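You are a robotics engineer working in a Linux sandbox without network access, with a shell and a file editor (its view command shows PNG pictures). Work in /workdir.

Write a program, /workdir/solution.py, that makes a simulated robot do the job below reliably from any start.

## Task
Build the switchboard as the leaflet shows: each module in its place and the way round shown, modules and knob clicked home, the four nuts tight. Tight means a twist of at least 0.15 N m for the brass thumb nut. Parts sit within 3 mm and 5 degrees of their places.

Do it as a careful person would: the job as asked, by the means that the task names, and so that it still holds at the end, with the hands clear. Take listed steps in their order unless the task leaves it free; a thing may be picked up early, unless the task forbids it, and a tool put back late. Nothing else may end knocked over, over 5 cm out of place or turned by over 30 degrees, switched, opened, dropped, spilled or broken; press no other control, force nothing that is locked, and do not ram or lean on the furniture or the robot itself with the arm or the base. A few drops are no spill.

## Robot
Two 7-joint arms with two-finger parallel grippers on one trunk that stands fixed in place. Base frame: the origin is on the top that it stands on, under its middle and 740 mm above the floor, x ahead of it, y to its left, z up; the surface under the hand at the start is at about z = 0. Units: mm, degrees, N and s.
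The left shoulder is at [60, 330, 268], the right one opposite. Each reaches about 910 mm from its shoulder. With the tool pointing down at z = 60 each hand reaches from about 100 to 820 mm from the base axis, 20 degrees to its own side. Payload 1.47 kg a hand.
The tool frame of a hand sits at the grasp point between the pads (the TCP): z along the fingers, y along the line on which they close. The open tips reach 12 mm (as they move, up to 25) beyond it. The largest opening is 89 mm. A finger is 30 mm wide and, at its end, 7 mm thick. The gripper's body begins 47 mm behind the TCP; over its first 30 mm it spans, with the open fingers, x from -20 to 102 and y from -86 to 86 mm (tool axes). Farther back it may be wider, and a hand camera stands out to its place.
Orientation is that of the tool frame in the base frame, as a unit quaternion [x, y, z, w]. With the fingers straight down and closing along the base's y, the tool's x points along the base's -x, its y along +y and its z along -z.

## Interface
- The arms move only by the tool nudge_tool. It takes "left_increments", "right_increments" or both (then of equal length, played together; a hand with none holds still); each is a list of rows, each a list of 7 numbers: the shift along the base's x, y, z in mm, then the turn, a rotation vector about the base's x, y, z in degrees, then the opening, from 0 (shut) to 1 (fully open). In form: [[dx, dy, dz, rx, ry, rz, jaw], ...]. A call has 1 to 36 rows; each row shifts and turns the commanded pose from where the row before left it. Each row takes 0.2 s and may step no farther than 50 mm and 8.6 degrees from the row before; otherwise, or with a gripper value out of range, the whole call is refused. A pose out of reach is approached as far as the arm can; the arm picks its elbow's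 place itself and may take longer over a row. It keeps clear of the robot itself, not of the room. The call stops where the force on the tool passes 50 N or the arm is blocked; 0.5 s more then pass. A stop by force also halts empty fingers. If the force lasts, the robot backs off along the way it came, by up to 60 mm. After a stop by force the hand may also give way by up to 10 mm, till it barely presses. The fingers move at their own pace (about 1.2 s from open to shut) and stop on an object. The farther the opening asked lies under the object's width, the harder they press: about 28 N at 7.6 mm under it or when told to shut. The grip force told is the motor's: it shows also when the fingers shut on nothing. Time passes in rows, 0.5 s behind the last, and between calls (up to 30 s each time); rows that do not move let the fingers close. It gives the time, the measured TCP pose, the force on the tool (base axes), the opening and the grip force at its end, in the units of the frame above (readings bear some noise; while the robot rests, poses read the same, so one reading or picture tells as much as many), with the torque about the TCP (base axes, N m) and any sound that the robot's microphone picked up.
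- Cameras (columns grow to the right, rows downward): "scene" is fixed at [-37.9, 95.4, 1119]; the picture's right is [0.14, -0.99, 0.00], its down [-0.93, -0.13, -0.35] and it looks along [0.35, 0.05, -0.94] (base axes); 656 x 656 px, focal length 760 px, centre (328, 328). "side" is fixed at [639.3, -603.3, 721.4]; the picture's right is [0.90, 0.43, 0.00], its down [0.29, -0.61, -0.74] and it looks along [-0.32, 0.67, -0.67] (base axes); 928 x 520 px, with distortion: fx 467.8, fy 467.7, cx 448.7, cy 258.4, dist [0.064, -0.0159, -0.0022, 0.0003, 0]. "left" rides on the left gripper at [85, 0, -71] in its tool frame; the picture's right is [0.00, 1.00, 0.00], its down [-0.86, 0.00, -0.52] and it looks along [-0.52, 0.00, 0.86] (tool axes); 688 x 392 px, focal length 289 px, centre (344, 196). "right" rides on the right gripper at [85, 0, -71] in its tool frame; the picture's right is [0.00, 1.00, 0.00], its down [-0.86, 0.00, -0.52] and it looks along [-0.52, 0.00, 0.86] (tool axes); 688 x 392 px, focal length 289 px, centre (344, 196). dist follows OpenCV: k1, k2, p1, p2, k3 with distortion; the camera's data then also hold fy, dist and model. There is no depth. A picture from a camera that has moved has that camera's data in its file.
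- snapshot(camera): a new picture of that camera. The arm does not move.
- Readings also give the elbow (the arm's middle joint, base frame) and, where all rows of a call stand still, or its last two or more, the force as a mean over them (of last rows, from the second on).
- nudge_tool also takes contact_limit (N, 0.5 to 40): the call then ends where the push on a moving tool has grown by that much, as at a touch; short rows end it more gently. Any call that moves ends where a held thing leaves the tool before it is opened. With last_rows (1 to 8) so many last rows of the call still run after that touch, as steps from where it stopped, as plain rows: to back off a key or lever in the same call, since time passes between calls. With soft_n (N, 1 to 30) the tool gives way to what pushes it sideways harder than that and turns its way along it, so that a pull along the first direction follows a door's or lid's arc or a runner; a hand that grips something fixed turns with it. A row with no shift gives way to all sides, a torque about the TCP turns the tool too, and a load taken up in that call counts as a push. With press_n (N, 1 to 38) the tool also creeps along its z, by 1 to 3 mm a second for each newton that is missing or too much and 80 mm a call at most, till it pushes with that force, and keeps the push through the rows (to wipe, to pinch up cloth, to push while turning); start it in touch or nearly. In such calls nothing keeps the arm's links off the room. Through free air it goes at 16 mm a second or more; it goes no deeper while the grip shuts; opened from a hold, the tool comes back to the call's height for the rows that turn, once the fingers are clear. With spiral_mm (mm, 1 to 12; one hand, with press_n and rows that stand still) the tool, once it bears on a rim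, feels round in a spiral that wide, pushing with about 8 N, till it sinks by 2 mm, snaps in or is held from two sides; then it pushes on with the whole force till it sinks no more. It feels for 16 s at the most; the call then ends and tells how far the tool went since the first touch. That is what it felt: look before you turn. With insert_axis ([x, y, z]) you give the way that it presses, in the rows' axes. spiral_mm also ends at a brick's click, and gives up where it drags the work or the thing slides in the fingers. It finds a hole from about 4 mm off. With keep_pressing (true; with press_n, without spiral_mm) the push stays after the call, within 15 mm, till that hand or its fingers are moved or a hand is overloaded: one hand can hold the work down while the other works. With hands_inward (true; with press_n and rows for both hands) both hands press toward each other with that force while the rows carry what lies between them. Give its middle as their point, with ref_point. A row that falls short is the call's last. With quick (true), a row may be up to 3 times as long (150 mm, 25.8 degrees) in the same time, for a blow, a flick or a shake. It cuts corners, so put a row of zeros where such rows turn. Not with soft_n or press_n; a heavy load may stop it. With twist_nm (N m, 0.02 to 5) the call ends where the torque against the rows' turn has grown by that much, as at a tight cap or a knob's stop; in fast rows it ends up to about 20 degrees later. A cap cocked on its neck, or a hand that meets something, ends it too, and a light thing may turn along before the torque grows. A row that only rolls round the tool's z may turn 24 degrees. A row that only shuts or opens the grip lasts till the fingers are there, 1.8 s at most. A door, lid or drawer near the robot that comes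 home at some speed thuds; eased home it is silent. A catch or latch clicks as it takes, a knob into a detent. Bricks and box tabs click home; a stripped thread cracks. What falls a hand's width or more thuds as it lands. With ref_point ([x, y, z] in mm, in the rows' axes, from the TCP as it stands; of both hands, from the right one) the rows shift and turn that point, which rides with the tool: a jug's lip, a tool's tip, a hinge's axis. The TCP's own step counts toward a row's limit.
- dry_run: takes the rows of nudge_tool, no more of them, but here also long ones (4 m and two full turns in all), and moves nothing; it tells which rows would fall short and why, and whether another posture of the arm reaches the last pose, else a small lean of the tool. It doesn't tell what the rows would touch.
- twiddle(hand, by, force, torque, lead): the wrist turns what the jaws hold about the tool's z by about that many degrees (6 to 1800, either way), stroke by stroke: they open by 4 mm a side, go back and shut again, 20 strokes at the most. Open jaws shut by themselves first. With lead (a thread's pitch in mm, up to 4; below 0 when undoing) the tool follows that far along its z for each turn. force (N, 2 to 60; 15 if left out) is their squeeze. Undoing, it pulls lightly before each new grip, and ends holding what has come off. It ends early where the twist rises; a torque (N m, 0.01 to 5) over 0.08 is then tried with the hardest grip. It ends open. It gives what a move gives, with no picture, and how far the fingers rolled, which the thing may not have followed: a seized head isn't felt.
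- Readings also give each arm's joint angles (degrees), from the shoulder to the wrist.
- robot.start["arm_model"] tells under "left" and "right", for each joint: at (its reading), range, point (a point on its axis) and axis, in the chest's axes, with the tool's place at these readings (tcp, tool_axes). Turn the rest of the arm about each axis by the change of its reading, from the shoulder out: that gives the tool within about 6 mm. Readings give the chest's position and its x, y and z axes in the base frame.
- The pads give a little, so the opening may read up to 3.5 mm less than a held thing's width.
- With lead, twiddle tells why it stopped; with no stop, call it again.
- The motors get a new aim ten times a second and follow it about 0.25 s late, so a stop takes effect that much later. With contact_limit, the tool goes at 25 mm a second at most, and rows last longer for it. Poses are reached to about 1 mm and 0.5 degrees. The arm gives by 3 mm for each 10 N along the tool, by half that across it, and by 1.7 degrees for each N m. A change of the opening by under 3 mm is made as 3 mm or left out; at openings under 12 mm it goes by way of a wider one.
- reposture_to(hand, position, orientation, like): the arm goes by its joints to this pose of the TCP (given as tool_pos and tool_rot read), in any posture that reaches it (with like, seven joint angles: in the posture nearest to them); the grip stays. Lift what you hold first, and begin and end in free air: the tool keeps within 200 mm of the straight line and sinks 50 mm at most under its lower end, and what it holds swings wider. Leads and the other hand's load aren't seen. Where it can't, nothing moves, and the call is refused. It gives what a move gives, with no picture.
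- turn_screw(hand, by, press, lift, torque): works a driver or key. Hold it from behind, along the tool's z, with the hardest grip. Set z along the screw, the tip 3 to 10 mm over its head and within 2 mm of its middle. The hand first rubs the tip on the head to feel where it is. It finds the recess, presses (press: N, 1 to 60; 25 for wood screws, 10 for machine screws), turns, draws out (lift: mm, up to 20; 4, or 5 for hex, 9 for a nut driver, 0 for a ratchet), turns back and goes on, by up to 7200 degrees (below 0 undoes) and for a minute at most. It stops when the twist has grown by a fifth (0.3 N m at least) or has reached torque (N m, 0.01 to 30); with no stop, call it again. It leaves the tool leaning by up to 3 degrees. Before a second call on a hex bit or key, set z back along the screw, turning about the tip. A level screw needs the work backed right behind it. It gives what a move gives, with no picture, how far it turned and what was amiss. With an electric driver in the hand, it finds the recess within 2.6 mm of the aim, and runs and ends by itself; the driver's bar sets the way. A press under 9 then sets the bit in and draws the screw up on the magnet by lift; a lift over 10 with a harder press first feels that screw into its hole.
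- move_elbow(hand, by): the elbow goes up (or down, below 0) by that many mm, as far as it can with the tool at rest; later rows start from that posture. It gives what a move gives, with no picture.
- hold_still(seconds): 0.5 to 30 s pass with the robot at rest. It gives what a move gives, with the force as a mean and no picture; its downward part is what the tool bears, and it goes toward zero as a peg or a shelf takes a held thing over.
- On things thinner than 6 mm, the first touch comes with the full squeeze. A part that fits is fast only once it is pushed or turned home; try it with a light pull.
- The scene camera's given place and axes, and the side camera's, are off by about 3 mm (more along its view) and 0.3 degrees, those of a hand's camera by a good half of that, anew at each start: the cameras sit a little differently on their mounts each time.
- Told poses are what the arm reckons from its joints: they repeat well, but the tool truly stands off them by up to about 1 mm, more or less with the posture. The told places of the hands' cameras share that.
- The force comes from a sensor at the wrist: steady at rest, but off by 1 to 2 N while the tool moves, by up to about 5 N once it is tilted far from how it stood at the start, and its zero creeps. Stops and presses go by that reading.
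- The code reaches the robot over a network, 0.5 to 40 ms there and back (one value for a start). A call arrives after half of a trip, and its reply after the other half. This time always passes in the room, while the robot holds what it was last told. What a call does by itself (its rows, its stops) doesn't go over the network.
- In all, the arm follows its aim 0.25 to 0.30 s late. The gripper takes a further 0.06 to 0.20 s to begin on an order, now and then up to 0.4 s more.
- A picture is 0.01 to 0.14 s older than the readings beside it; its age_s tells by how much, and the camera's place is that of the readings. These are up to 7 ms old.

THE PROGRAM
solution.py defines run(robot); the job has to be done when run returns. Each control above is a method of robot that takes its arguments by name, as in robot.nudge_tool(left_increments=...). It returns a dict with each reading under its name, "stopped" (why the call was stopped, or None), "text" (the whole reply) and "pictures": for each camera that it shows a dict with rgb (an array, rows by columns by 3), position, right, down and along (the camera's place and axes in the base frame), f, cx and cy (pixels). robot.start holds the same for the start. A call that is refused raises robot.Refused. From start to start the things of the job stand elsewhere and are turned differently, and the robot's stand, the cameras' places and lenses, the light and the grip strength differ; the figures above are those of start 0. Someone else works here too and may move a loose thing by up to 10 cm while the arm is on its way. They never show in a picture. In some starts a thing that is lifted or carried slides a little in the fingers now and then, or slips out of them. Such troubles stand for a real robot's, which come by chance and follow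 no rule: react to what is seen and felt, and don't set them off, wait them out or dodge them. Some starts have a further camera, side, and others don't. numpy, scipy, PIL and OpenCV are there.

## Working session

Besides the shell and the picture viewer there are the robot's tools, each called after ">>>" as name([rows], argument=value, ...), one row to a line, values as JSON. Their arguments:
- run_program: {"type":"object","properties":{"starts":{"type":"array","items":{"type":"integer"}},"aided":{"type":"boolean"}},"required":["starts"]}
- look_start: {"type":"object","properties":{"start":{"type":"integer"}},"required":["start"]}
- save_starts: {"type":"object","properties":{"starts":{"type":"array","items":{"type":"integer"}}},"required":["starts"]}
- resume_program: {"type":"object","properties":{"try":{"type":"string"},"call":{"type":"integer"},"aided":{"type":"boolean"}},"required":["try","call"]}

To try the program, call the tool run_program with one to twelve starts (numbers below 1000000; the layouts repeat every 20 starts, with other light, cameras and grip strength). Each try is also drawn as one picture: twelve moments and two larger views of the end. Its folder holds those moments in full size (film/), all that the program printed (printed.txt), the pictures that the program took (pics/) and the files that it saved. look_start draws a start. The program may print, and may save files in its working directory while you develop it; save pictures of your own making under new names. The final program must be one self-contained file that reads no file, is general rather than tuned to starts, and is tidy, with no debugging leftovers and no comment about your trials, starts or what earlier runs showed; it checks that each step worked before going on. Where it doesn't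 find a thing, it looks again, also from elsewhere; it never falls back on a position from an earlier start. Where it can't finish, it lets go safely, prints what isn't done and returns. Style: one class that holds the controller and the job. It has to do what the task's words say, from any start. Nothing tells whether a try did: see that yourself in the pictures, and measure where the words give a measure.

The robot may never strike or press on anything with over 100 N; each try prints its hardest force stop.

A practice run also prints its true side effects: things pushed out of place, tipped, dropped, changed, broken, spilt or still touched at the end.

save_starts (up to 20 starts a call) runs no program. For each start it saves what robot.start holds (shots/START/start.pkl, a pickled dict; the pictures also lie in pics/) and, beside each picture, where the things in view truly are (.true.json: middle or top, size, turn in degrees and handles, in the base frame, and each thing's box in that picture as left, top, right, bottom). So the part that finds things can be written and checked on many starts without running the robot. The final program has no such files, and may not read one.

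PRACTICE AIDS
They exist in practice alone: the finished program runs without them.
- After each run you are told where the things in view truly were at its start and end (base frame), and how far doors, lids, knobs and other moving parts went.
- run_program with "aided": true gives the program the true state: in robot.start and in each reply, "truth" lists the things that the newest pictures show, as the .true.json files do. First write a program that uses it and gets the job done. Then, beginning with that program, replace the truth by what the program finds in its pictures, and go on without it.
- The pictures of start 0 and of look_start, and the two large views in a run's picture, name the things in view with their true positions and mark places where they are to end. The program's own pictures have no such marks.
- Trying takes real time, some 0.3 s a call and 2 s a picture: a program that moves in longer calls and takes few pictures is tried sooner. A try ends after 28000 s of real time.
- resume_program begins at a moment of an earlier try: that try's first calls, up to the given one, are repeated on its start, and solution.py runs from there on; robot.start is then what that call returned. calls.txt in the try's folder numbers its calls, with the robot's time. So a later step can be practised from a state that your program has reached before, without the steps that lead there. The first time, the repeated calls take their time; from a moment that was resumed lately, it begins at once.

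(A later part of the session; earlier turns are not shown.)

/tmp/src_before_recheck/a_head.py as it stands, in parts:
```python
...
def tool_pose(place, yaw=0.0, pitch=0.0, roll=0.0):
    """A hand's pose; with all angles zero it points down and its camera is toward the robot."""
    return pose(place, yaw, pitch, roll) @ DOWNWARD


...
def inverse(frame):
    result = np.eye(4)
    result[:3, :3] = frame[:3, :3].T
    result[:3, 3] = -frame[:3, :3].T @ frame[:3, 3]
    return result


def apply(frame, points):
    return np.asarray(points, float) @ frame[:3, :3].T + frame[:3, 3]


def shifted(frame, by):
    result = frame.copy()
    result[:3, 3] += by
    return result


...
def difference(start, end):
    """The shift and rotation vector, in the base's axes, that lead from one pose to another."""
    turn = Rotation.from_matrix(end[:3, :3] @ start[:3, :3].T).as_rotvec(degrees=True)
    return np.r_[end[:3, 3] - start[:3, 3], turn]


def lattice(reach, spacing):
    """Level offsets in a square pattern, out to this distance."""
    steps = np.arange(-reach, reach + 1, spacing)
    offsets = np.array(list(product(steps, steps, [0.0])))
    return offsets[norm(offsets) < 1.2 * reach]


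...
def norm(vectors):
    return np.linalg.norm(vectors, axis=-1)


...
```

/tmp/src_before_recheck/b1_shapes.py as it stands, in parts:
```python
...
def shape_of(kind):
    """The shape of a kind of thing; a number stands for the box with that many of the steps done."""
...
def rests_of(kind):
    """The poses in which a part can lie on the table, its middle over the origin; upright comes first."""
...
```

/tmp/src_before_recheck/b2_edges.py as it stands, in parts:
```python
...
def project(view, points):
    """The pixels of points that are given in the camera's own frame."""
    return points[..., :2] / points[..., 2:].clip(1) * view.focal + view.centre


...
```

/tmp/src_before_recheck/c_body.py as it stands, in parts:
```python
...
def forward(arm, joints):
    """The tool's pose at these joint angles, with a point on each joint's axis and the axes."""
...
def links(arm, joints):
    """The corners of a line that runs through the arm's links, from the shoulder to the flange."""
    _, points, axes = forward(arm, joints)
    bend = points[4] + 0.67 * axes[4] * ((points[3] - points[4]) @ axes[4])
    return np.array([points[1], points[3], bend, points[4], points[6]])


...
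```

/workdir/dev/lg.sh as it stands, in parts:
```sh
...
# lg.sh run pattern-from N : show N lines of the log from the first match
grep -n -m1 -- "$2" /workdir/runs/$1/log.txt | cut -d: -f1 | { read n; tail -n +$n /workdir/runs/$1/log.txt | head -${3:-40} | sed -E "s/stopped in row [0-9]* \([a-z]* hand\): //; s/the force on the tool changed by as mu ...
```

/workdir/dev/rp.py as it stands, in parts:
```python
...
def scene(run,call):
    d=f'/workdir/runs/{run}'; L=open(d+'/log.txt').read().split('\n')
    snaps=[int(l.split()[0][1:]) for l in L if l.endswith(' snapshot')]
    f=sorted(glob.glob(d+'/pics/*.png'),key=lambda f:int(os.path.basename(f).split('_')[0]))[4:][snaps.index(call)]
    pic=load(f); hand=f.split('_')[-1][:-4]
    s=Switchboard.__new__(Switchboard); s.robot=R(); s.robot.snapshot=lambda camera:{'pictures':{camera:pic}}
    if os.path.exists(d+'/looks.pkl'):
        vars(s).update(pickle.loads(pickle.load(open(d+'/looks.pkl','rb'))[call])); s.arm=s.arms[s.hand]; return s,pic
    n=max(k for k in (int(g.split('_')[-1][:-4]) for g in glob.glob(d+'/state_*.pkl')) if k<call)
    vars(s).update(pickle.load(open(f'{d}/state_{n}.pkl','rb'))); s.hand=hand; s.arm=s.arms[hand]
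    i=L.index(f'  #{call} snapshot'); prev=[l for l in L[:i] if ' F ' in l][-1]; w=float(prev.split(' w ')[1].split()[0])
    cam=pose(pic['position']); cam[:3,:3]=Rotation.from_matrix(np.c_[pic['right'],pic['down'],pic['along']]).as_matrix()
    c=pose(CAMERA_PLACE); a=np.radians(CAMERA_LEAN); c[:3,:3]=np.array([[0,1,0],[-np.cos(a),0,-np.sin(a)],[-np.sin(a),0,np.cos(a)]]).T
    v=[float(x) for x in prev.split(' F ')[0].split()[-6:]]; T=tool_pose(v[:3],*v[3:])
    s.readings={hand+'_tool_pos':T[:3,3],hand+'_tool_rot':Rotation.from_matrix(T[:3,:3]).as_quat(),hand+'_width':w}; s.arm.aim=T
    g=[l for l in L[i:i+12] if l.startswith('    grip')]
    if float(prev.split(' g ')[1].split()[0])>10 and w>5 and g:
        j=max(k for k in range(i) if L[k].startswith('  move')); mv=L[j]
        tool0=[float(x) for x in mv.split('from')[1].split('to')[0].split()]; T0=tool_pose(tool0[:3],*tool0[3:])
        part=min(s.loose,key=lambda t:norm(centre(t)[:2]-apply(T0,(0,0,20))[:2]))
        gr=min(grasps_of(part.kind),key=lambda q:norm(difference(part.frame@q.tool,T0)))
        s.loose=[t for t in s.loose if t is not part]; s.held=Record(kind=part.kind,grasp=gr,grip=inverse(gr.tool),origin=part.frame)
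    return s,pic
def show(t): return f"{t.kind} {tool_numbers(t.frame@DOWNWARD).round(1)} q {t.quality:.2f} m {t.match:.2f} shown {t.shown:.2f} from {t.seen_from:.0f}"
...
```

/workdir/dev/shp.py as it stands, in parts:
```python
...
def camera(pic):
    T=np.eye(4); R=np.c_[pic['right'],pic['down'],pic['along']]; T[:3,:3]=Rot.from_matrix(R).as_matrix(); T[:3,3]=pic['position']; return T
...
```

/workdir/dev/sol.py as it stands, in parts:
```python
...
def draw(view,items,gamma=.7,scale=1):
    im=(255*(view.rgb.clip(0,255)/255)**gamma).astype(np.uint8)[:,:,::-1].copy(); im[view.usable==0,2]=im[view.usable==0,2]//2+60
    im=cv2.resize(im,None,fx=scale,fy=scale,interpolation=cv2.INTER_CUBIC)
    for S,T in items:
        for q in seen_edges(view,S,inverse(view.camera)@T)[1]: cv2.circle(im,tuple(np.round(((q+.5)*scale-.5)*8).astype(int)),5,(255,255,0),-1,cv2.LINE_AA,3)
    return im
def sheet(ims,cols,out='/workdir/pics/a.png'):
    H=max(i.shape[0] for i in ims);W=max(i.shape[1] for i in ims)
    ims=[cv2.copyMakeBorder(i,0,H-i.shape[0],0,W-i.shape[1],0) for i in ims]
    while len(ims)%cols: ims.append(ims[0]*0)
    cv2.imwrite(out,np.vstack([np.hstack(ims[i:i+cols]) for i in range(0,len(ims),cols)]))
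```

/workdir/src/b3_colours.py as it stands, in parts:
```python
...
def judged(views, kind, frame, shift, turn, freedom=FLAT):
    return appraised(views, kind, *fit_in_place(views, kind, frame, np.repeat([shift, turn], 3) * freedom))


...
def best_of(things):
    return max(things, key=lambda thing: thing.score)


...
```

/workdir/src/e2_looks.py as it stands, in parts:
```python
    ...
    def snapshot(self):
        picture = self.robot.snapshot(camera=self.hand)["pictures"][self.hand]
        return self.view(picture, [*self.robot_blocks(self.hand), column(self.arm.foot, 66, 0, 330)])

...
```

View /workdir/runs/026_start19/film.png

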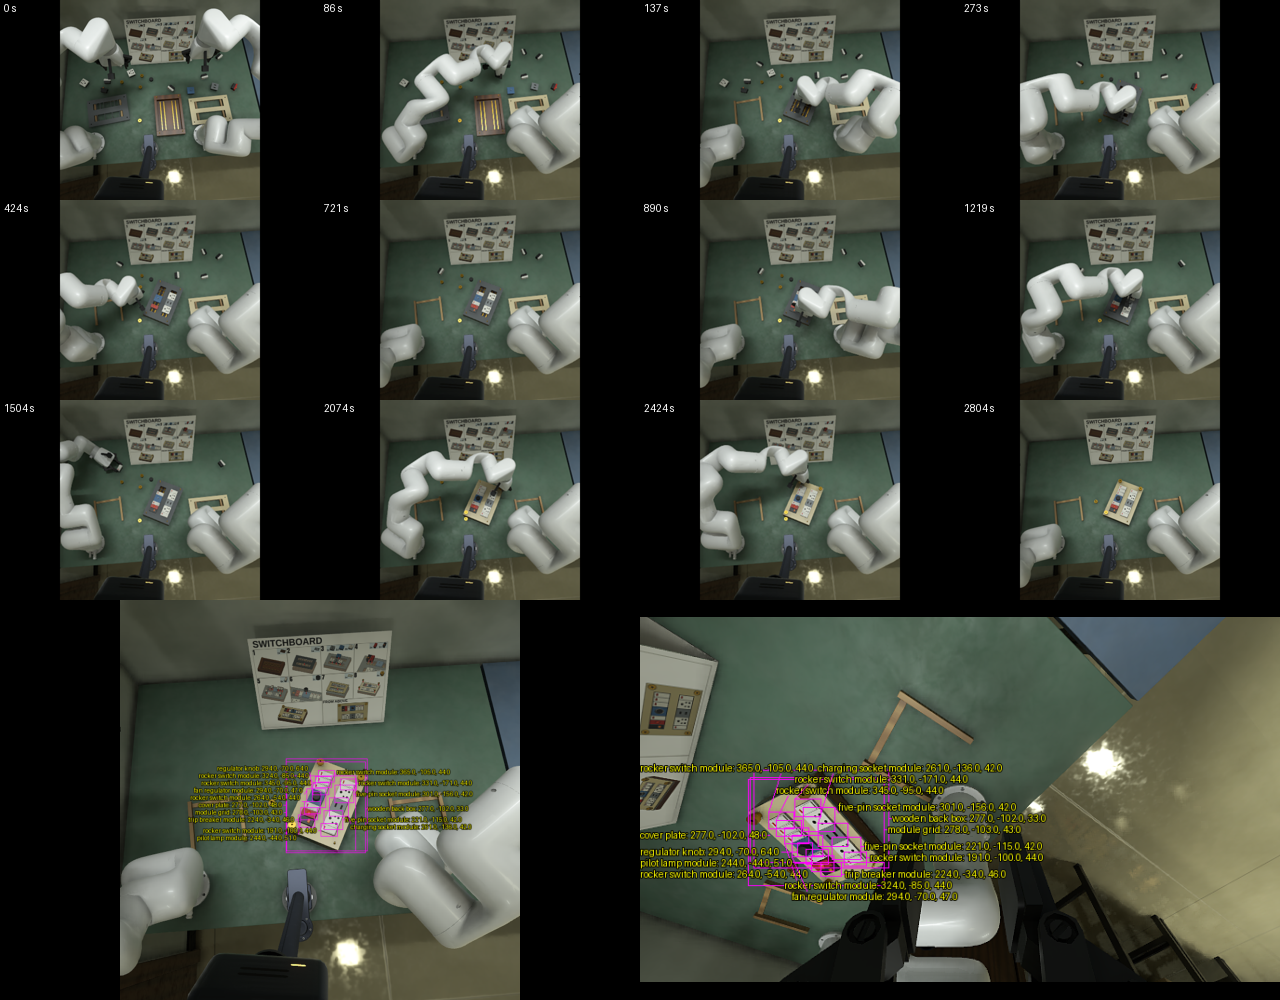

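```bash
cd /workdir; sed -n 1,48p runs/026_start19/log.txt | cut -c1-140; echo ...; grep -n -B12 -A3 "to do" runs/026_start19/log.txt | cut -c1-120 | tail -8; grep -n "snap\b\|snap " runs/026_start19/log.txt | grep -v snapshot | cut -c1-130
```

```text
STEP 12 rocker after call 0 cpu 1
  #1 1042s repos r 263.7 -103.5 115.1 135.1 30.9 0.0 F 0.9 0.0 0.8 T 0.04 0.14 -0.08 w 0.0 g 22.7    
  #2 snapshot
    nut at 392.6 39.3 0.0 -8.0 -0.0 0.0 q 0.66 m 0.67 from 294 no truth
    rocker at 479.7 -66.6 9.0 105.7 -83.7 0.0 q 0.43 m 0.91 from 289 err -2.0 1.1 -0.3 yaw -0.3 tilt 83
  #3 1050s repos r 399.8 -239.2 115.4 -45.3 31.3 -0.1 F -0.6 0.5 -0.3 T -0.05 -0.08 -0.04 w 0.0 g 22.7    
  #4 snapshot
  move right cost 2.33 put from 487 -94 30 106 -24 0 to 469 -243 31 -60 60 0
  #5 1052s nudge r 399.8 -239.1 115.5 -44.7 30.9 0.2 F -0.2 0.3 -0.5 T -0.02 -0.01 -0.03 w 58.0 g 0.2    
  #6 1058s repos r 487.3 -94.6 110.0 105.8 -23.6 -0.1 F -0.5 0.3 0.5 T -0.07 -0.10 -0.05 w 58.0 g 0.0    
  #7 snapshot
    nut at 473.9 27.2 0.0 -162.0 -0.0 0.0 q 0.66 m 0.58 from 266 no truth
    nut at 437.8 159.6 0.0 177.7 -0.0 0.0 q 0.51 m 0.56 from 389 no truth
    knob at 447.5 -33.4 0.0 -170.5 -0.0 0.0 q 0.62 m 0.77 from 224 err -0.5 0.6 0.0 yaw -70.5 tilt 0
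    rocker at 480.0 -65.7 9.0 105.9 -83.7 0.0 q 0.73 m 0.69 from 187 err -1.6 2.0 -0.3 yaw -0.1 tilt 83
  #8 1060s nudge r 487.9 -93.1 69.3 105.9 -23.7 -0.0 F -0.6 0.3 -0.7 T -0.01 -0.10 -0.06 w 58.0 g 0.0    
  #9 1062s nudge r 488.0 -93.4 29.6 105.9 -23.7 -0.0 F -0.2 0.5 -0.2 T -0.06 -0.05 -0.02 w 58.0 g 0.1 {'contact_limit': 6}   
  #10 1064s nudge r 487.9 -93.5 29.7 105.9 -23.6 -0.1 F -0.3 0.1 0.2 T -0.02 -0.06 -0.03 w 44.7 g 26.7    
  #11 1065s nudge r 487.5 -93.4 109.6 105.9 -23.6 0.0 F -0.3 0.4 -0.6 T -0.02 -0.06 -0.04 w 44.7 g 26.8    
  #12 reposture_to REFUSED it found no way there; nothing moved
  #13 1068s repos r 480.6 -170.7 93.2 -155.5 -6.6 -39.2 F -0.8 0.7 -0.5 T -0.07 -0.10 -0.07 w 44.7 g 27.3    
  #14 1071s repos r 468.7 -243.0 110.6 -60.2 60.1 -0.2 F -1.1 0.5 -0.9 T 0.01 -0.06 -0.12 w 44.7 g 26.6    
  #15 snapshot
    grip 0.8 -0.2 2.8 -0.1 3.5 0.1 part z -17.1 -0.2 33.2 err -0.2 0.6 -1.8 yaw -0.2 tilt 4
  #16 1072s nudge r 468.8 -244.0 112.5 -60.0 56.7 0.3 F -0.9 0.4 -1.2 T 0.06 -0.05 -0.11 w 44.7 g 26.4    
  #17 1075s nudge r 469.2 -243.9 62.5 -60.0 56.4 0.1 F -0.8 0.9 -1.5 T 0.05 -0.02 -0.05 w 44.7 g 27.5 {'contact_limit': 8}   
  #18 1077s nudge r 469.4 -243.9 30.6 -60.0 56.4 0.1 F -1.6 0.2 0.0 T 0.09 -0.07 -0.15 w 44.7 g 26.3 {'contact_limit': 3}   
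  #19 1078s nudge r 469.4 -243.9 30.6 -60.0 56.4 0.1 F -1.3 0.6 -0.1 T 0.07 -0.07 -0.15 w 44.7 g 27.1    
  #20 1079s nudge r 469.4 -243.9 30.6 -60.0 56.4 0.1 F -1.2 0.4 -1.0 T 0.05 -0.05 -0.13 w 58.0 g 0.1    
  #21 1081s nudge r 469.1 -244.2 110.7 -60.2 56.3 -0.1 F -1.0 0.2 -0.8 T 0.08 -0.06 -0.13 w 58.0 g 0.0    
STEP 12 rocker after call 21 cpu 6
  move right cost 1.00 fit from 460 -228 44 -60 -0 0 to 332 -171 72 -27 -0 0
  #22 1082s repos r 459.4 -228.1 124.5 -60.1 0.1 -0.1 F 0.1 0.3 0.5 T -0.05 -0.01 -0.02 w 58.0 g 0.0    
  #23 snapshot
    rocker at 460.2 -228.7 0.0 -60.2 -0.0 0.0 q 0.64 m 0.92 from 212 err -0.8 0.3 -0.0 yaw -0.2 tilt 0
  #24 1084s nudge r 460.4 -228.8 84.1 -60.3 0.2 -0.1 F 0.0 0.6 0.4 T -0.11 -0.03 -0.02 w 58.0 g 0.2    
  #25 1086s nudge r 460.4 -229.2 44.0 -60.3 0.1 -0.1 F 0.1 0.3 0.1 T -0.05 -0.02 -0.01 w 58.0 g 0.1 {'contact_limit': 6}   
  #26 1088s nudge r 460.2 -229.1 44.3 -60.1 0.1 -0.1 F 0.2 0.5 0.3 T -0.11 0.01 -0.01 w 44.7 g 27.3    
  #27 1090s nudge r 460.5 -229.3 124.8 -60.2 0.1 -0.1 F 0.4 1.0 0.2 T -0.14 0.03 -0.01 w 44.7 g 28.1    
  #28 1091s repos r 331.1 -170.4 123.8 -26.9 0.2 0.1 F 0.3 0.2 0.3 T -0.03 0.02 -0.03 w 44.7 g 28.2    
  #29 snapshot
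    12 at 278.3 -102.1 0.0 -26.9 -0.0 0.0 q 0.37 m 0.85 from 197 err -0.7 -0.1 -0.8 yaw -179.9 tilt 0
    grip -0.3 -0.2 0.3 0.1 0.1 0.0 part z -0.3 -0.2 44.7 err 0.2 0.4 0.0 yaw 0.1 tilt 0
  #30 1093s nudge r 331.1 -170.5 124.9 -26.9 0.0 0.1 F 0.2 0.6 0.2 T -0.09 0.00 -0.01 w 44.7 g 28.1    
  #31 1096s nudge r 332.5 -170.5 86.2 -26.9 0.0 0.1 F 0.4 0.7 0.5 T -0.09 0.00 -0.02 w 44.7 g 27.6 {'contact_limit': 3.5} stopped in row 12 
  #32 snapshot
    12 at 278.5 -102.0 0.0 -26.7 -0.0 0.0 q 0.37 m 0.84 from 159 err -0.5 -0.0 -0.8 yaw -179.7 tilt 0
    close: m 0.84 seen
...
304-  #287 1356s nudge l 332.2 -169.9 82.0 -26.6 -1.2 -1.1 F -2.1 2.0 40.4 T 0.34 0.33 0.00 w 0.0 g 22.0    
305-  #288 1356s nudge l 332.2 -169.9 82.0 -26.5 -1.3 -1.2 F -1.3 1.5 42.9 T 0.33 0.35 -0.01 w 0.0 g 21.8    
306-  #289 1357s nudge l 332.0 -169.5 82.6 -26.5 0.1 0.1 F 0.2 -0.2 1.8 T 0.23 0.07 0.00 w 0.0 g 21.0    
307-  #290 1358s nudge l 331.2 -168.1 134.0 -26.6 0.1 0.1 F 0.4 -1.3 -0.4 T 0.20 0.05 0.00 w 0.0 g 20.7    
308:  to do [9, 10, 13, 14, 15, 16, 17, 18]
309-STEP 13 rocker after call 290 cpu 13
310-  inspect rocker 332 -170 73
311-  #291 1360s repos l 399.6 -102.4 174.8 44.9 31.1 0.1 F -0.1 -2.0 -0.7 T 0.21 0.00 -0.11 w 0.0 g 20.9    
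71:  #55 1119s nudge r 330.3 -171.1 83.0 -26.7 -0.5 0.7 F 0.0 0.0 1.9 T -0.05 0.09 -0.01 w 0.0 g 15.9  stopped in row 1 (right han
216:  #199 1271s nudge l 220.4 -32.6 80.9 -26.7 -0.5 -0.2 F -0.3 -1.5 13.2 T 0.23 0.01 -0.01 w 33.5 g 1.3   snap 
233:  #216 1287s nudge l 269.4 -55.0 82.1 -26.6 -0.5 -0.2 F 1.2 0.6 18.0 T 0.31 0.15 0.01 w 0.0 g 22.2   snap 
277:  #260 1330s nudge l 192.5 -98.7 82.0 -26.6 -0.6 -0.5 F 0.8 2.1 20.0 T 0.31 0.10 0.00 w 0.0 g 22.0   snap 
450:  #382 1557s nudge l 347.8 -97.1 82.2 -27.0 -1.1 -0.8 F 0.6 1.3 27.5 T 0.28 0.20 -0.03 w 0.0 g 22.2   snap 
522:  #439 1634s nudge r 370.6 -105.6 82.5 -26.8 -0.3 0.4 F -0.2 1.5 15.3 T -0.05 0.05 0.01 w 0.0 g 22.0   snap 
567:  #475 1677s nudge r 295.0 -69.5 96.5 2.6 -0.7 0.8 F -3.7 -4.5 32.8 T -0.14 0.12 0.01 w 0.0 g 21.8   snap 
```

```bash
cd /workdir; sed -n 828,1010p runs/026_start19/log.txt | sed -E "s/stopped in row [0-9]* \([a-z]* hand\): //; s/the force on the tool changed by as much.*/TOUCH/; s/; the commanded pose is now the measured one//; s/ nudge//; s/ T [-0-9. ]+ w / w /; s/\{'contact_limit': ([0-9.]+)\}/cl\1/; s/ +$//; s/-0\.0/0/g; s/\.0\b//g" | grep -v "repos\|snapshot" | cut -c1-170 | head -90
```

```text
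STEP 18 nut after call 688 cpu 98
  #690 2474s r 209.8 -530 449.5 126.9 -0.1 0.2 F 0.1 0.8 0.4 w 29.9 g 0
STEP 18 nut after call 692 cpu 103
  inspect nut 185 17 13
    nut at 182.3 16.1 0 -34 0 0 q 0.58 m 0.90 from 284 no truth
  move left cost 3.69 put from 176 21 36 -34 -0 0 to 304 79 36 -120 -0 0
  #696 2490s l 306.4 372.4 450 -170.4 0.1 0.1 F -0.5 -1.2 0.6 w 34.8 g 0
SETBACK RuntimeError("the nut wasn't seen where it lay")
STEP 18 nut after call 698 cpu 107
  inspect nut 182 16 13
    nut at 184.5 15.3 0 -30.9 0 0 q 0.59 m 0.88 from 287 no truth
  #701 2502s l 250.3 83.8 175.3 45.1 31.1 0.2 F -1.2 -1.6 0.1 w 29.9 g 0.1
STEP 18 nut after call 703 cpu 112
  inspect nut 184 15 13
    nut at 184.3 14.9 0 11.6 0 0 q 0.56 m 0.86 from 287 no truth
  #707 2514s r 209.5 -530.4 450.1 127 0 0 F -0.6 0.5 0.1 w 29.9 g 0.1
STEP 18 nut after call 709 cpu 119
  inspect nut 184 15 13
    nut at 182.6 16.3 0 -12.2 0 0 q 0.59 m 0.90 from 284 no truth
  #713 2532s l 306.5 372 450.5 -170 0 0.2 F -0.7 -0.9 0.7 w 29.9 g 0.1
STEP 18 nut after call 715 cpu 125
  inspect nut 183 16 13
    nut at 184.8 14.7 0 -6.6 0 0 q 0.60 m 0.87 from 287 no truth
  #719 2546s r 210.2 -530.3 449.5 126.9 -0.3 -0.1 F 0.2 0.4 0.2 w 29.9 g 0
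STEP 18 nut after call 721 cpu 131
  inspect nut 185 15 13
    nut at 182.6 16.3 0 -23.3 0 0 q 0.55 m 0.88 from 284 no truth
  #725 2564s l 306.4 372.3 450.2 -170.2 0.1 0 F -0.7 -1.2 0.6 w 29.9 g 0
    nut at 183.8 15.8 0 -22.8 0 0 q 0.73 m 0.80 from 216 no truth
  #728 2571s l 166.1 32 30.5 135 29.9 0.2 F 0.3 -0.1 0 w 29.9 g 0.1 cl6
  #729 2572s l 166.2 32.1 30.3 135 29.9 0.2 F 0.4 -0.2 -0.1 w 14 g 28.3
  #730 2574s l 166.4 32.1 110.3 135.1 29.8 0 F 0.3 -0.1 -0.7 w 14 g 27.7
  #731 2576s l 271.4 68.2 110.4 135.1 29.8 0 F 0.2 -0.3 -0.6 w 14 g 27.8
  #732 2577s l 273.9 71 104.8 135 29 -0.9 F 0.5 -0.1 -0.4 w 14 g 28.2 cl3 the arm was blocked (forearm on something outside)
  #733 2578s l 274.4 70.6 105.3 135.1 29.1 -0.9 F 0.4 -0.3 -0.6 w 14 g 27.8
  #734 2579s l 274.4 70.6 105.2 135.1 29.1 -0.9 F 0.4 -0.2 0 w 29.9 g 0.1
  #735 2580s l 274.4 71.5 105 134.7 28.8 -1.4 F 0.5 -0.3 0 w 29.9 g 0  the arm was blocked (forearm on something outside)
STEP 18 nut after call 735 cpu 137
  inspect nut 288 51 13
    nut at 200.6 50.7 22 7.5 0 180 q 0.72 m 0.81 from 292 no truth
  move right cost 6.21 put from 201 51 27 -83 -0 -0 to 300 72 27 -90 -0 -0
  #739 2597s r 209.8 -529.7 449.9 127 0.1 0.1 F -0.5 0.2 0.5 w 34.8 g 0
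    nut at 199.6 51.9 0 -37.8 0 0 q 0.48 m 0.56 from 194 no truth
SETBACK RuntimeError('the nut lies otherwise than it seemed')
STEP 18 nut after call 741 cpu 146
  move left cost 1.49 fit from 200 52 36 -98 -0 0 to 149 -113 87 123 -0 0
  #743 2606s l 306.3 372.5 449.9 -170.4 0 0.1 F -0.7 -1.1 0.5 w 34.8 g 0
    nut at 198.4 52.3 0 -36.4 0 0 q 0.47 m 0.76 from 206 no truth
  #746 2612s l 198.5 52.4 75.9 -98.4 -0.2 0 F -0.7 -1.4 0.7 w 34.8 g 0.1
  #747 2614s l 198.5 52.4 35.6 -98.4 -0.2 0 F -0.9 -1.1 0.6 w 34.8 g 0.1 cl6
  #748 2615s l 198.9 52.3 36 -98.4 -0.2 0 F -0.3 -1.6 2.2 w 14.8 g 27.4
  #749 2617s l 198.9 52.3 36 -98.4 -0.2 0 F -0.9 -1.2 0.7 w 34.8 g 0.1
SETBACK RuntimeError("the fingers didn't close on the nut")
  #750 2618s l 198.9 52.6 135 -98.4 -0.4 0.1 F -0.7 -0.9 0.4 w 34.8 g 0
STEP 18 nut after call 750 cpu 148
  move left cost 1.50 fit from 198 52 36 114 -0 0 to 149 -113 87 123 -0 0
SETBACK RuntimeError("the nut wasn't seen where it lay")
STEP 18 nut after call 752 cpu 149
  inspect nut 198 52 13
    nut at 200.8 52.5 0 5.9 0 0 q 0.75 m 0.87 from 287 no truth
  move right cost 1.93 fit from 201 53 36 -84 -0 0 to 149 -113 87 -57 -0 0
    nut at 197.9 52.4 0 5.9 0 0 q 0.44 m 0.56 from 203 no truth
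  #758 2636s r 197.6 52.1 75.3 -84.3 0 0 F -0.3 0.9 0.4 w 34.8 g 0
  #759 2638s r 197.6 51.9 35.8 -84.2 0.2 0 F -0.1 0.7 1.2 w 34.8 g 0.1 cl6
  #760 2640s r 197.8 51.9 36.4 -84.2 0.2 0 F 0.1 0.7 3 w 14.8 g 28
  #761 2641s r 197.8 51.9 36.3 -84.2 0.2 0 F -0.2 0.7 1.2 w 34.8 g 0.2
SETBACK RuntimeError("the fingers didn't close on the nut")
  #762 2643s r 197.3 51.2 135.4 -84.2 0.2 0 F -0.2 0.5 0.3 w 34.8 g 0.1
STEP 18 nut after call 762 cpu 151
  move right cost 1.96 fit from 198 52 36 -54 -0 0 to 149 -113 87 -57 -0 0
SETBACK RuntimeError("the nut wasn't seen where it lay")
STEP 18 nut after call 764 cpu 153
  inspect nut 198 52 13
    nut at 199.8 52.1 0 178 0 0 q 0.65 m 0.89 from 284 no truth
  move left cost 1.63 fit from 200 52 36 88 -0 0 to 149 -113 87 -117 -0 0
SETBACK RuntimeError("the nut wasn't seen where it lay")
STEP 18 nut after call 769 cpu 155
  inspect nut 200 52 13
    nut at 200.7 52.5 0 -172.6 0 0 q 0.75 m 0.84 from 287 no truth
  move left cost 1.89 fit from 201 52 36 -53 -0 0 to 149 -113 87 123 -0 0
    nut at 195.9 51.3 0 -171.7 0 0 q 0.50 m 0.71 from 205 no truth
  #774 2664s l 196 51.3 75.2 -52 -0.1 -0.1 F -0.9 -0.7 0.7 w 34.8 g 0
  #775 2666s l 196.1 51.4 36 -52 -0.1 -0.1 F -0.6 -0.8 0.7 w 34.8 g 0.1 cl6
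  #776 2668s l 196.2 51.3 36.2 -52 -0.1 -0.1 F -0.3 -0.8 1 w 14.8 g 27.8
  #777 2669s l 196.1 51.3 36.1 -52 -0.1 -0.1 F -0.5 -0.7 0.7 w 34.8 g 0.1
SETBACK RuntimeError("the fingers didn't close on the nut")
  #778 2670s l 195.8 52 134.9 -52 -0.2 -0.2 F -0.5 -0.7 0.5 w 34.8 g 0
STEP 18 nut after call 778 cpu 157
  move right cost 2.24 fit from 196 51 36 128 -0 0 to 149 -113 87 -57 -0 0
SETBACK RuntimeError("the nut wasn't seen where it lay")
```

```bash
cd /workdir/dev; grep -n "snapshot" ../runs/026_start19/log.txt | sed -n '/#69[0-9]\|#7[0-5][0-9] /p' | awk '{print $2}' | tr '\n' ' '; tail -n +1 ../runs/026_start19/calls.txt | sed -n '1415,1426p' | cut -c1-400; ls ../runs/026_start19 | grep -v state_
```

```text
#692 #694 #698 #700 #703 #705 #709 #711 #715 #717 #721 #723 #727 #737 #741 #745 #752 #754 #757 1415 2566.7 s snapshot
1416 2571.0 s nudge_tool
1417 2572.4 s nudge_tool
1418 2573.8 s nudge_tool
1419 2575.6 s nudge_tool
1420 2577.1 s nudge_tool
1421 2577.8 s nudge_tool
1422 2579.0 s nudge_tool
1423 2579.8 s nudge_tool
1424 2584.6 s reposture_to
1425 2584.6 s snapshot
1426 2595.9 s reposture_to
calls.txt
film
film.png
log.txt
looks.pkl
pics
printed.txt
solution.py
```

```bash
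cd /workdir/dev; cat > t29.py <<'EOF'
from rp import *
run=sys.argv[1]; ims=[]
for a in sys.argv[2:]:
    call,x,y=map(int,a.split(','))
    s,pic=scene(run,call); v=s.snapshot(); p=np.array([x,y,12.])
    px=project(v,apply(inverse(v.camera),p)); print(call,px, 'range',norm(p-v.camera[:3,3]).round())
    im=pic['rgb'][:,:,::-1].copy(); im[v.usable==0,2]=im[v.usable==0,2]//2+100
    ims.append(cv2.resize(cv2.getRectSubPix(im,(100,80),tuple(map(float,px))),None,fx=4,fy=4,interpolation=cv2.INTER_CUBIC))
    for i,r in enumerate(rests_of('nut')):
        if i==1 or i==3: continue
        t=best_of(judged([v],'nut',shifted(r,p*(1,1,0)+o),3,6) for o in lattice(4,4)); print('   ',i,show(t),'score',round(t.score))
sheet(ims,3)
EOF
python t29.py 026_start19 698,184,15 727,184,15 737,200,52 741,200,52 745,200,52 752,200,52 754,200,52 757,200,52 694,184,15
```

```text
698 [342.26 131.36] range 275.0
    0 nut [184.3  15.7   0.   -0.1  -0.    0. ] q 0.85 m 0.95 shown 0.15 from 287 score 57
    2 nut [183.2  13.7  22.  179.6   0.  180. ] q 0.77 m 0.95 shown 0.16 from 266 score 29
727 [330.11 217.77] range 215.0
    0 nut [179.8  17.1   0.   -0.1  -0.    0. ] q 0.04 m -0.94 shown 1.00 from 224 score -1
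    2 nut [ 182.7   14.6   22.  -180.     0.   180. ] q 0.04 m -0.87 shown 1.00 from 207 score -1
737 [339.99 168.38] range 194.0
    0 nut [199.7  52.2   0.    0.6  -0.    0. ] q 0.36 m 0.58 shown 1.00 from 205 score 83
    2 nut [199.6  52.4  22.  178.8   0.  180. ] q 0.50 m 0.80 shown 1.00 from 186 score 135
741 [342.88 132.71] range 272.0
    0 nut [201.2  52.    0.   -0.1  -0.    0. ] q 0.86 m 0.95 shown 0.28 from 284 score 107
    2 nut [199.2  50.4  22.  179.6   0.  180. ] q 0.67 m 0.95 shown 0.31 from 263 score 44
745 [343.81 171.3 ] range 195.0
    0 nut [198.5  52.4   0.    1.2  -0.    0. ] q 0.44 m 0.57 shown 1.00 from 205 score 118
    2 nut [ 198.6   52.1   22.  -180.     0.   180. ] q 0.45 m 0.63 shown 1.00 from 186 score 86
752 [346.42 172.61] range 195.0
    0 nut [195.8  55.6   0.    0.3  -0.    0. ] q 0.32 m 0.56 shown 1.00 from 204 score 61
    2 nut [ 198.1   52.5   22.  -178.7    0.   180. ] q 0.40 m 0.57 shown 1.00 from 185 score 61
754 [342.76 134.  ] range 275.0
    0 nut [199.8  52.7   0.   -0.3  -0.    0. ] q 0.63 m 0.89 shown 1.00 from 287 score 186
    2 nut [ 197.2   52.9   22.  -180.     0.   180. ] q 0.56 m 0.97 shown 1.00 from 266 score 98
757 [342.98 170.27] range 192.0
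    0 nut [199.8  51.5   0.    1.   -0.    0. ] q 0.38 m 0.46 shown 1.00 from 202 score 73
    2 nut [199.8  51.8  22.  179.7   0.  180. ] q 0.54 m 0.66 shown 1.00 from 183 score 132
694 [344.89 187.62] range 196.0
    0 nut [180.9  13.4   0.   -0.1  -0.    0. ] q 0.44 m 0.73 shown 1.00 from 206 score 154
    2 nut [181.4  13.   22.  179.9   0.  180. ] q 0.65 m 0.78 shown 1.00 from 187 score 222
```

View /workdir/pics/a.png

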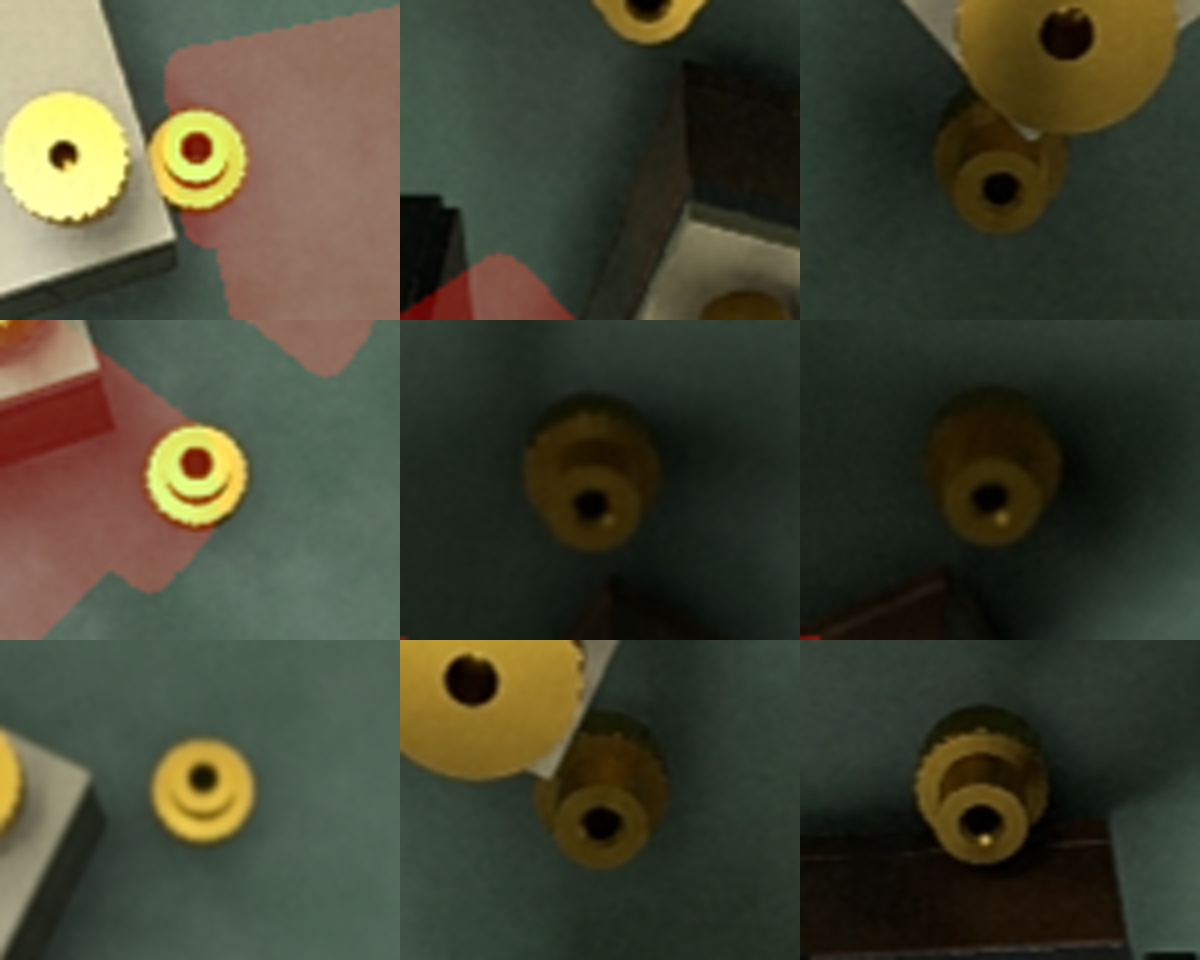

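```bash
cd /workdir; ls runs/026_start19/pics/*.png | sed 's/.*\///' | sort -n | head -8 | tr '\n' ' '; ls runs/026_start19/pics/*.png | wc -l; grep -c " snapshot$" runs/026_start19/log.txt; ls runs/026_start19/pics/*.png | sed 's/.*\///' | sort -n | tail -32 | tr '\n' ' '; echo; grep -n "nut at" runs/025_start19/log.txt | head -20 | cut -c1-90; ls shots/19/pics
```

```text
746_right.png 749_right.png 751_right.png 754_right.png 762_right.png 770_right.png 776_right.png 779_right.png 96
95
1468_left.png 1472_right.png 1474_right.png 1478_left.png 1480_left.png 1484_right.png 1487_right.png 1491_left.png 1501_left.png 1505_right.png 1509_left.png 1516_left.png 1518_left.png 1521_right.png 1528_right.png 1530_right.png 1533_left.png 1535_left.png 1537_left.png 1545_right.png 1547_right.png 1551_left.png 1554_right.png 1556_right.png 1559_left.png 1566_left.png 1569_right.png 1575_right.png 1583_right.png 1588_left.png 1591_right.png 1596_left.png 
41:    nut at 393.8 42.0 0.0 -177.4 -0.0 0.0 q 0.61 m 0.69 from 310 no truth
42:    nut at 475.2 27.8 0.0 139.7 -0.0 0.0 q 0.77 m 0.96 from 308 no truth
43:    nut at 437.9 160.1 0.0 -170.7 -0.0 0.0 q 0.72 m 0.90 from 336 no truth
47:    nut at 172.9 54.9 0.0 -175.1 -0.0 0.0 q 0.82 m 0.75 from 404 no truth
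63:    nut at 440.6 162.9 0.0 -170.8 -0.0 0.0 q 0.83 m 0.61 from 420 no truth
85:    nut at 173.9 54.2 0.0 -155.2 -0.0 0.0 q 0.80 m 0.79 from 254 no truth
97:    nut at 395.2 41.4 0.0 -177.4 -0.0 0.0 q 0.82 m 0.93 from 235 no truth
106:    nut at 438.0 158.6 0.0 -171.9 -0.0 0.0 q 0.66 m 0.62 from 318 no truth
181:    nut at 395.1 42.6 0.0 -177.7 -0.0 0.0 q 0.76 m 0.72 from 214 no truth
206:    nut at 475.0 23.7 0.0 138.9 -0.0 0.0 q 0.73 m 0.96 from 209 no truth
207:    nut at 438.9 157.7 0.0 -171.6 -0.0 0.0 q 0.77 m 0.89 from 217 no truth
224:    nut at 438.8 157.3 0.0 0.3 -0.0 0.0 q 0.77 m 0.97 from 202 no truth
233:    nut at 395.4 38.0 0.0 150.8 -0.0 0.0 q 0.84 m 0.69 from 337 no truth
390:    nut at 172.5 51.6 0.0 -157.3 -0.0 0.0 q 0.74 m 0.95 from 202 no truth
396:    nut at 173.1 51.4 0.0 -158.8 -0.0 0.0 q 0.65 m 0.63 from 165 no truth
464:    nut at 393.1 39.6 0.0 151.7 -0.0 0.0 q 0.63 m 0.63 from 261 no truth
513:    nut at 173.5 52.3 0.0 -15.7 -0.0 0.0 q 0.55 m 0.89 from 198 no truth
527:    nut at 393.9 39.7 0.0 151.0 -0.0 0.0 q 0.64 m 0.63 from 229 no truth
562:    nut at 438.0 159.7 0.0 -0.7 -0.0 0.0 q 0.83 m 0.67 from 211 no truth
578:    nut at 439.6 158.3 0.0 -1.0 -0.0 0.0 q 0.72 m 0.88 from 319 no truth
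000_left.json
000_left.png
000_left.true.json
000_right.json
000_right.png
000_right.true.json
000_scene.json
000_scene.png
000_scene.true.json
000_side.json
000_side.png
000_side.true.json
```

```bash
cd /workdir/dev; sed -i 's/\[4:\]\[snaps.index(call)\]/[-len(snaps):][snaps.index(call)]/' rp.py; cat > t29.py <<'EOF'
from rp import *
run=sys.argv[1]; ims=[]
for a in sys.argv[2:]:
    call,x,y=map(int,a.split(','))
    s,pic=scene(run,call); v=s.snapshot(); p=np.array([x,y,12.])
    px=project(v,apply(inverse(v.camera),p)); o=f'{call} range {norm(p-v.camera[:3,3]):.0f}'
    for i,r in enumerate(rests_of('nut')):
        if i==1 or i==3: continue
        t=best_of(judged([v],'nut',shifted(r,p*(1,1,0)+o),3,6) for o in lattice(4,4)); o+=f' | {t.frame[:2,3].round(1)} q {t.quality:.2f} m {t.match:.2f} sh {t.shown:.1f} sc {t.score:.0f}'
    print(o)
    im=draw(v,[(shape_of('nut'),t.frame)],scale=5); ims.append(cv2.getRectSubPix(im,(300,260),tuple(map(float,px*5))))
sheet(ims,4)
EOF
python t29.py 026_start19 694,184,15 698,184,15 700,184,15 705,184,15 727,184,15 737,200,52 741,200,52 745,200,52 752,200,52 754,200,52 757,200,52 764,200,52
```

```text
694 range 272 | [182.3  15.9] q 0.57 m 0.89 sh 1.0 sc 156 | [181.8  15.5] q 0.59 m 0.94 sh 1.0 sc 107
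698 range 200 | [181.9  13.9] q 0.45 m 0.74 sh 1.0 sc 155 | [182.3  13.8] q 0.62 m 0.76 sh 1.0 sc 185
700 range 275 | [184.6  15.4] q 0.59 m 0.91 sh 1.0 sc 166 | [183.7  14.5] q 0.65 m 0.94 sh 1.0 sc 129
705 range 275 | [184.4  15.1] q 0.56 m 0.89 sh 1.0 sc 147 | [183.7  14.3] q 0.64 m 0.94 sh 1.0 sc 125
727 range 204 | [183.9  15.8] q 0.76 m 0.77 sh 1.0 sc 388 | [182.9  16.3] q 0.52 m 0.79 sh 1.0 sc 111
737 range 301 | [205.7  52.4] q 0.61 m 0.65 sh 1.0 sc 150 | [200.6  50.7] q 0.73 m 0.82 sh 1.0 sc 167
741 range 184 | [199.5  51.9] q 0.47 m 0.55 sh 1.0 sc 151 | [199.4  51.7] q 0.49 m 0.62 sh 1.0 sc 112
745 range 195 | [199.2  56.7] q 0.50 m 0.65 sh 1.0 sc 182 | [198.3  52. ] q 0.63 m 0.77 sh 1.0 sc 203
752 range 194 | [199.7  52.2] q 0.36 m 0.58 sh 1.0 sc 83 | [199.6  52.4] q 0.50 m 0.80 sh 1.0 sc 135
754 range 275 | [200.8  52.5] q 0.74 m 0.87 sh 1.0 sc 254 | [199.2  50.4] q 0.57 m 0.91 sh 1.0 sc 96
757 range 192 | [197.8  52.4] q 0.44 m 0.54 sh 1.0 sc 114 | [197.8  52.1] q 0.48 m 0.62 sh 1.0 sc 97
764 range 192 | [197.1  52.3] q 0.32 m 0.51 sh 1.0 sc 60 | [197.5  52. ] q 0.42 m 0.57 sh 1.0 sc 70
```

View /workdir/pics/a.png

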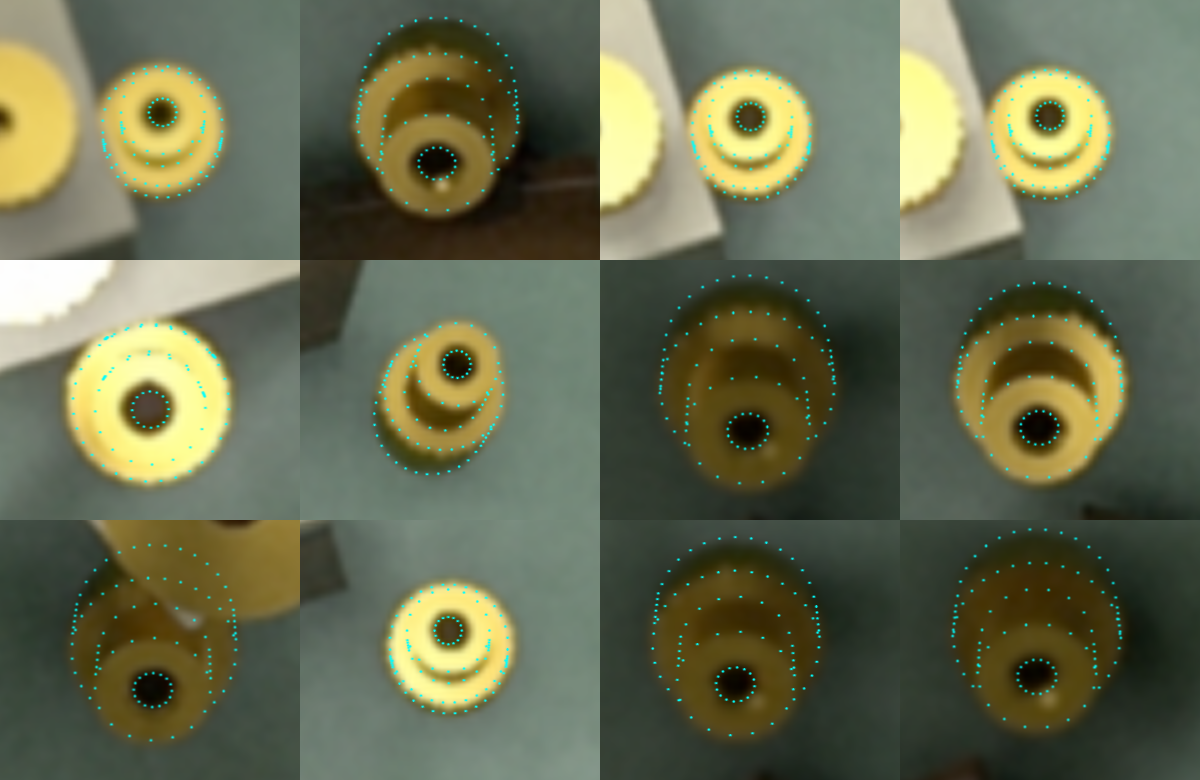

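```bash
cd /workdir; sed -n 170,217p runs/026_start19/log.txt | sed -E "s/stopped in row [0-9]* \([a-z]* hand\): //; s/the force on the tool changed by as much.*/TOUCH/; s/; the commanded pose is now the measured one//; s/ nudge//; s/ T [-0-9. ]+ w / w /; s/\{'contact_limit': ([0-9.]+)\}/cl\1/; s/ +$//; s/-0\.0/0/g; s/\.0\b//g" | cut -c1-120 | sed -n 5,48p; cd dev; python - <<'EOF'
from rp import *
s,pic=scene('026_start19',727); q=np.array(s.readings['left_joint angles'],float); arm=s.arms['left']; print(q, arm.limits.T)
for goal in [(166.1,32,30.5),(166.4,32.1,110.3),(271.4,68.2,110.4)]:
    G=tool_pose(goal,135,30)
    for _ in range(400):
        now,points,axes=forward(arm,q); e=difference(now,G)*np.repeat([1/300,np.pi/180],3)
        J=np.vstack([np.cross(axes,now[:3,3]-points).T/300,axes.T]); st=np.degrees(np.linalg.pinv(J)@e); q=q+st*min(1,.5/abs(st).max())
    print(q.round(), links(arm,q).round().tolist())
EOF
```

```text
  #157 1230s l 302.2 -155.2 80.3 -26.5 -0.6 -1 F -0.5 2.6 37.7 w 0 g 22.1
  #158 1231s l 302.2 -155.1 80.3 -26.5 -0.6 -1.1 F -1.2 2.7 40.7 w 0 g 22.4
  #159 1232s l 302.2 -155 80.3 -26.5 -0.6 -1.3 F -1.4 1.9 41.7 w 0 g 22.3
  #160 1232s l 302.1 -155.3 80.4 -26.6 0.1 0 F 0.5 -1.2 1.5 w 0 g 22
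  #161 1234s l 301.7 -154.7 134.8 -26.5 0.1 -0.1 F 0.4 -1.4 -0.2 w 0 g 19.5
  #162 1236s l 301.7 -155.1 135 -26.5 0 -0.1 F 0.5 -1.5 -0.1 w 57.7 g 0.1
  #163 1237s repos l 245 -43.5 122.1 -26.5 -0.1 -0.2 F 0.3 -1.5 0.1 w 57.7 g 0.1
  #164 1238s l 244.4 -43.4 146.2 -26.5 0 -0.1 F 0.2 -1.6 -0.2 w 57.7 g 0.1
  #165 1239s l 244.5 -43.5 146.2 -26.5 0 -0.1 F 0.2 -1.6 -0.1 w 21.6 g 0
  #166 1240s l 244.7 -43.7 99.9 -26.6 0.1 -0.1 F 0.5 -1.5 0.2 w 21.6 g 0
  #167 1242s l 244.4 -44.2 89 -26.5 0 -0.1 F 0.4 -1.5 0.4 w 21.6 g 0 cl3 TOUCH
  #168 1242s l 244.5 -43.9 89 -26.6 -0.1 -0.2 F 0.1 -2.8 1.9 w 21.6 g 0.3
  #169 1243s l 244.5 -44 88.9 -26.5 -0.2 -0.2 F -0.8 -0.9 4.9 w 22.1 g 0.1
  #170 1244s l 244.4 -44.1 88.8 -26.5 -0.2 -0.1 F -1.4 0.4 7.4 w 22.1 g 1.2
  #171 1245s l 244.4 -44 88.7 -26.5 -0.3 -0.2 F -2 -0.4 8.7 w 22.1 g 0.4
  #172 1245s l 244.2 -43.8 88.1 -26.5 -0.4 -0.3 F -1.8 1.3 12 w 22.1 g 0.6
  #173 1246s l 244.1 -43.7 87.7 -26.5 -0.7 -0.3 F -2 0.8 15.3 w 22.1 g 1.4
  #174 1247s l 244 -43.7 87.3 -26.5 -0.7 -0.3 F -2.8 2 18.6 w 22.4 g 1.1
  #175 1248s l 243.7 -43.5 87 -26.5 -0.8 -0.3 F -2.4 1.8 21.1 w 22.4 g 1.9
  #176 1248s l 243.6 -43.6 86.9 -26.5 -0.9 -0.3 F -2.7 2.5 23.6 w 22.4 g 2.5
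  #177 1249s l 243.6 -43.3 86.7 -26.5 -1 -0.2 F -3.7 2.9 27.2 w 22.9 g 2.8
  #178 1251s l 243.9 -43.8 85.9 -26.7 -0.8 -0.4 F -2.2 2 29.6 w 25.2 g 4.4
  #179 1252s l 243.9 -43.6 86.3 -26.7 -1.1 -0.6 F -1.1 2.8 34 w 18.7 g 3.3
  #180 1252s l 243.9 -43.6 86.3 -26.7 -1.1 -0.6 F -1.8 3 35.7 w 18.7 g 3.3
  #181 1253s l 243.9 -43.6 86.3 -26.7 -1.2 -0.7 F -0.3 1.8 36.5 w 18.7 g 3.3
  #182 1254s l 243.8 -43.5 86.3 -26.7 -1.3 -0.6 F -1.3 1.6 39.9 w 18.7 g 3.9
  #183 1255s l 243.9 -43.5 86.2 -26.7 -1.2 -0.8 F -1.8 2.7 42.3 w 18.7 g 3.5
  #184 1256s l 244.4 -43.1 89 -26.7 0.1 0 F 0.2 -1.3 0 w 21.6 g 0.1  the held thing left the tool
  #185 1257s l 244.4 -42.4 134.9 -26.6 -0.1 -0.1 F 0.4 -1.5 -0.1 w 21.6 g 0.1
  #186 1258s l 244.5 -42.7 134.9 -26.7 -0.1 -0.1 F 0.4 -1.6 0.1 w 57.7 g 0
  #187 1259s repos l 225.2 -33.5 122.6 -26.7 -0.1 -0.1 F 0.5 -1.7 -0.1 w 58 g 0.1
  #188 1260s l 224.8 -33 147 -26.7 -0.1 -0.1 F 0.4 -1.7 0.2 w 58 g 0.1
  #189 1261s l 224.9 -33.2 145.9 -26.7 -0.1 -0.1 F 0.3 -1.5 -0.1 w 32.8 g 0.1
  #190 1262s l 220.9 -31.4 99.4 -26.7 -0.1 -0.1 F 0.2 -1.5 0.3 w 32.8 g 0
  #191 1264s l 220.7 -32.1 85.8 -26.6 -0.1 -0.1 F 0.2 -1.6 1.1 w 32.8 g 0.1 cl3 TOUCH
  #192 1265s l 220.7 -32.1 85.8 -26.7 -0.1 -0.1 F -0.1 -0.9 3 w 32.8 g 0
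  #193 1266s l 220.7 -32.2 85.8 -26.7 -0.1 -0.1 F -0.5 0.1 5.3 w 32.8 g 0
  #194 1266s l 220.7 -32.1 85.8 -26.7 -0.2 -0.2 F -1 -0.5 6.8 w 32.8 g 0.6
  #195 1267s l 220.7 -32.2 85.7 -26.7 -0.2 -0.2 F -2.1 1.3 11.1 w 33.3 g 0.7
  #196 1268s l 220.7 -32.2 85.3 -26.7 -0.2 -0.3 F -2.9 1.2 14.1 w 33.5 g 1.4
  #197 1269s l 220.4 -32.3 85.3 -26.7 -0.4 -0.3 F -1.9 2.2 16.5 w 34.1 g 2.7
  #198 1270s l 221 -32.1 82.3 -26.7 -0.5 -0.2 F 0.3 -1.1 12.8 w 33.5 g 1.3
  #199 1271s l 220.4 -32.6 80.9 -26.7 -0.5 -0.2 F -0.3 -1.5 13.2 w 33.5 g 1.3   snap
  #200 1272s l 220.9 -31.5 85.8 -26.7 0 0.1 F 0.2 -1.6 0.1 w 32.8 g 0
[ 66.1 -31.1   2.6 175.3 -53.3  13.1  74. ] [[-175. -116. -175.   -3. -175.  -95. -175.]
 [ 175.  118.  175.  181.  175.  178.  175.]]
[  45.   -4.   23.  162. -122.   11.  143.] [[60.0, 330.0, 268.0], [65.0, 296.0, 564.0], [110.0, 191.0, 488.0], [148.0, 115.0, 275.0], [113.0, 85.0, 160.0]]
[ 66. -31.   2. 175. -53.  13.  73.] [[60.0, 330.0, 268.0], [15.0, 427.0, 546.0], [64.0, 307.0, 499.0], [117.0, 184.0, 313.0], [113.0, 85.0, 240.0]]
[ 52. -24. -15. 172. -64.   2.  55.] [[60.0, 330.0, 268.0], [27.0, 394.0, 557.0], [121.0, 314.0, 499.0], [201.0, 226.0, 302.0], [218.0, 121.0, 240.0]]
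```

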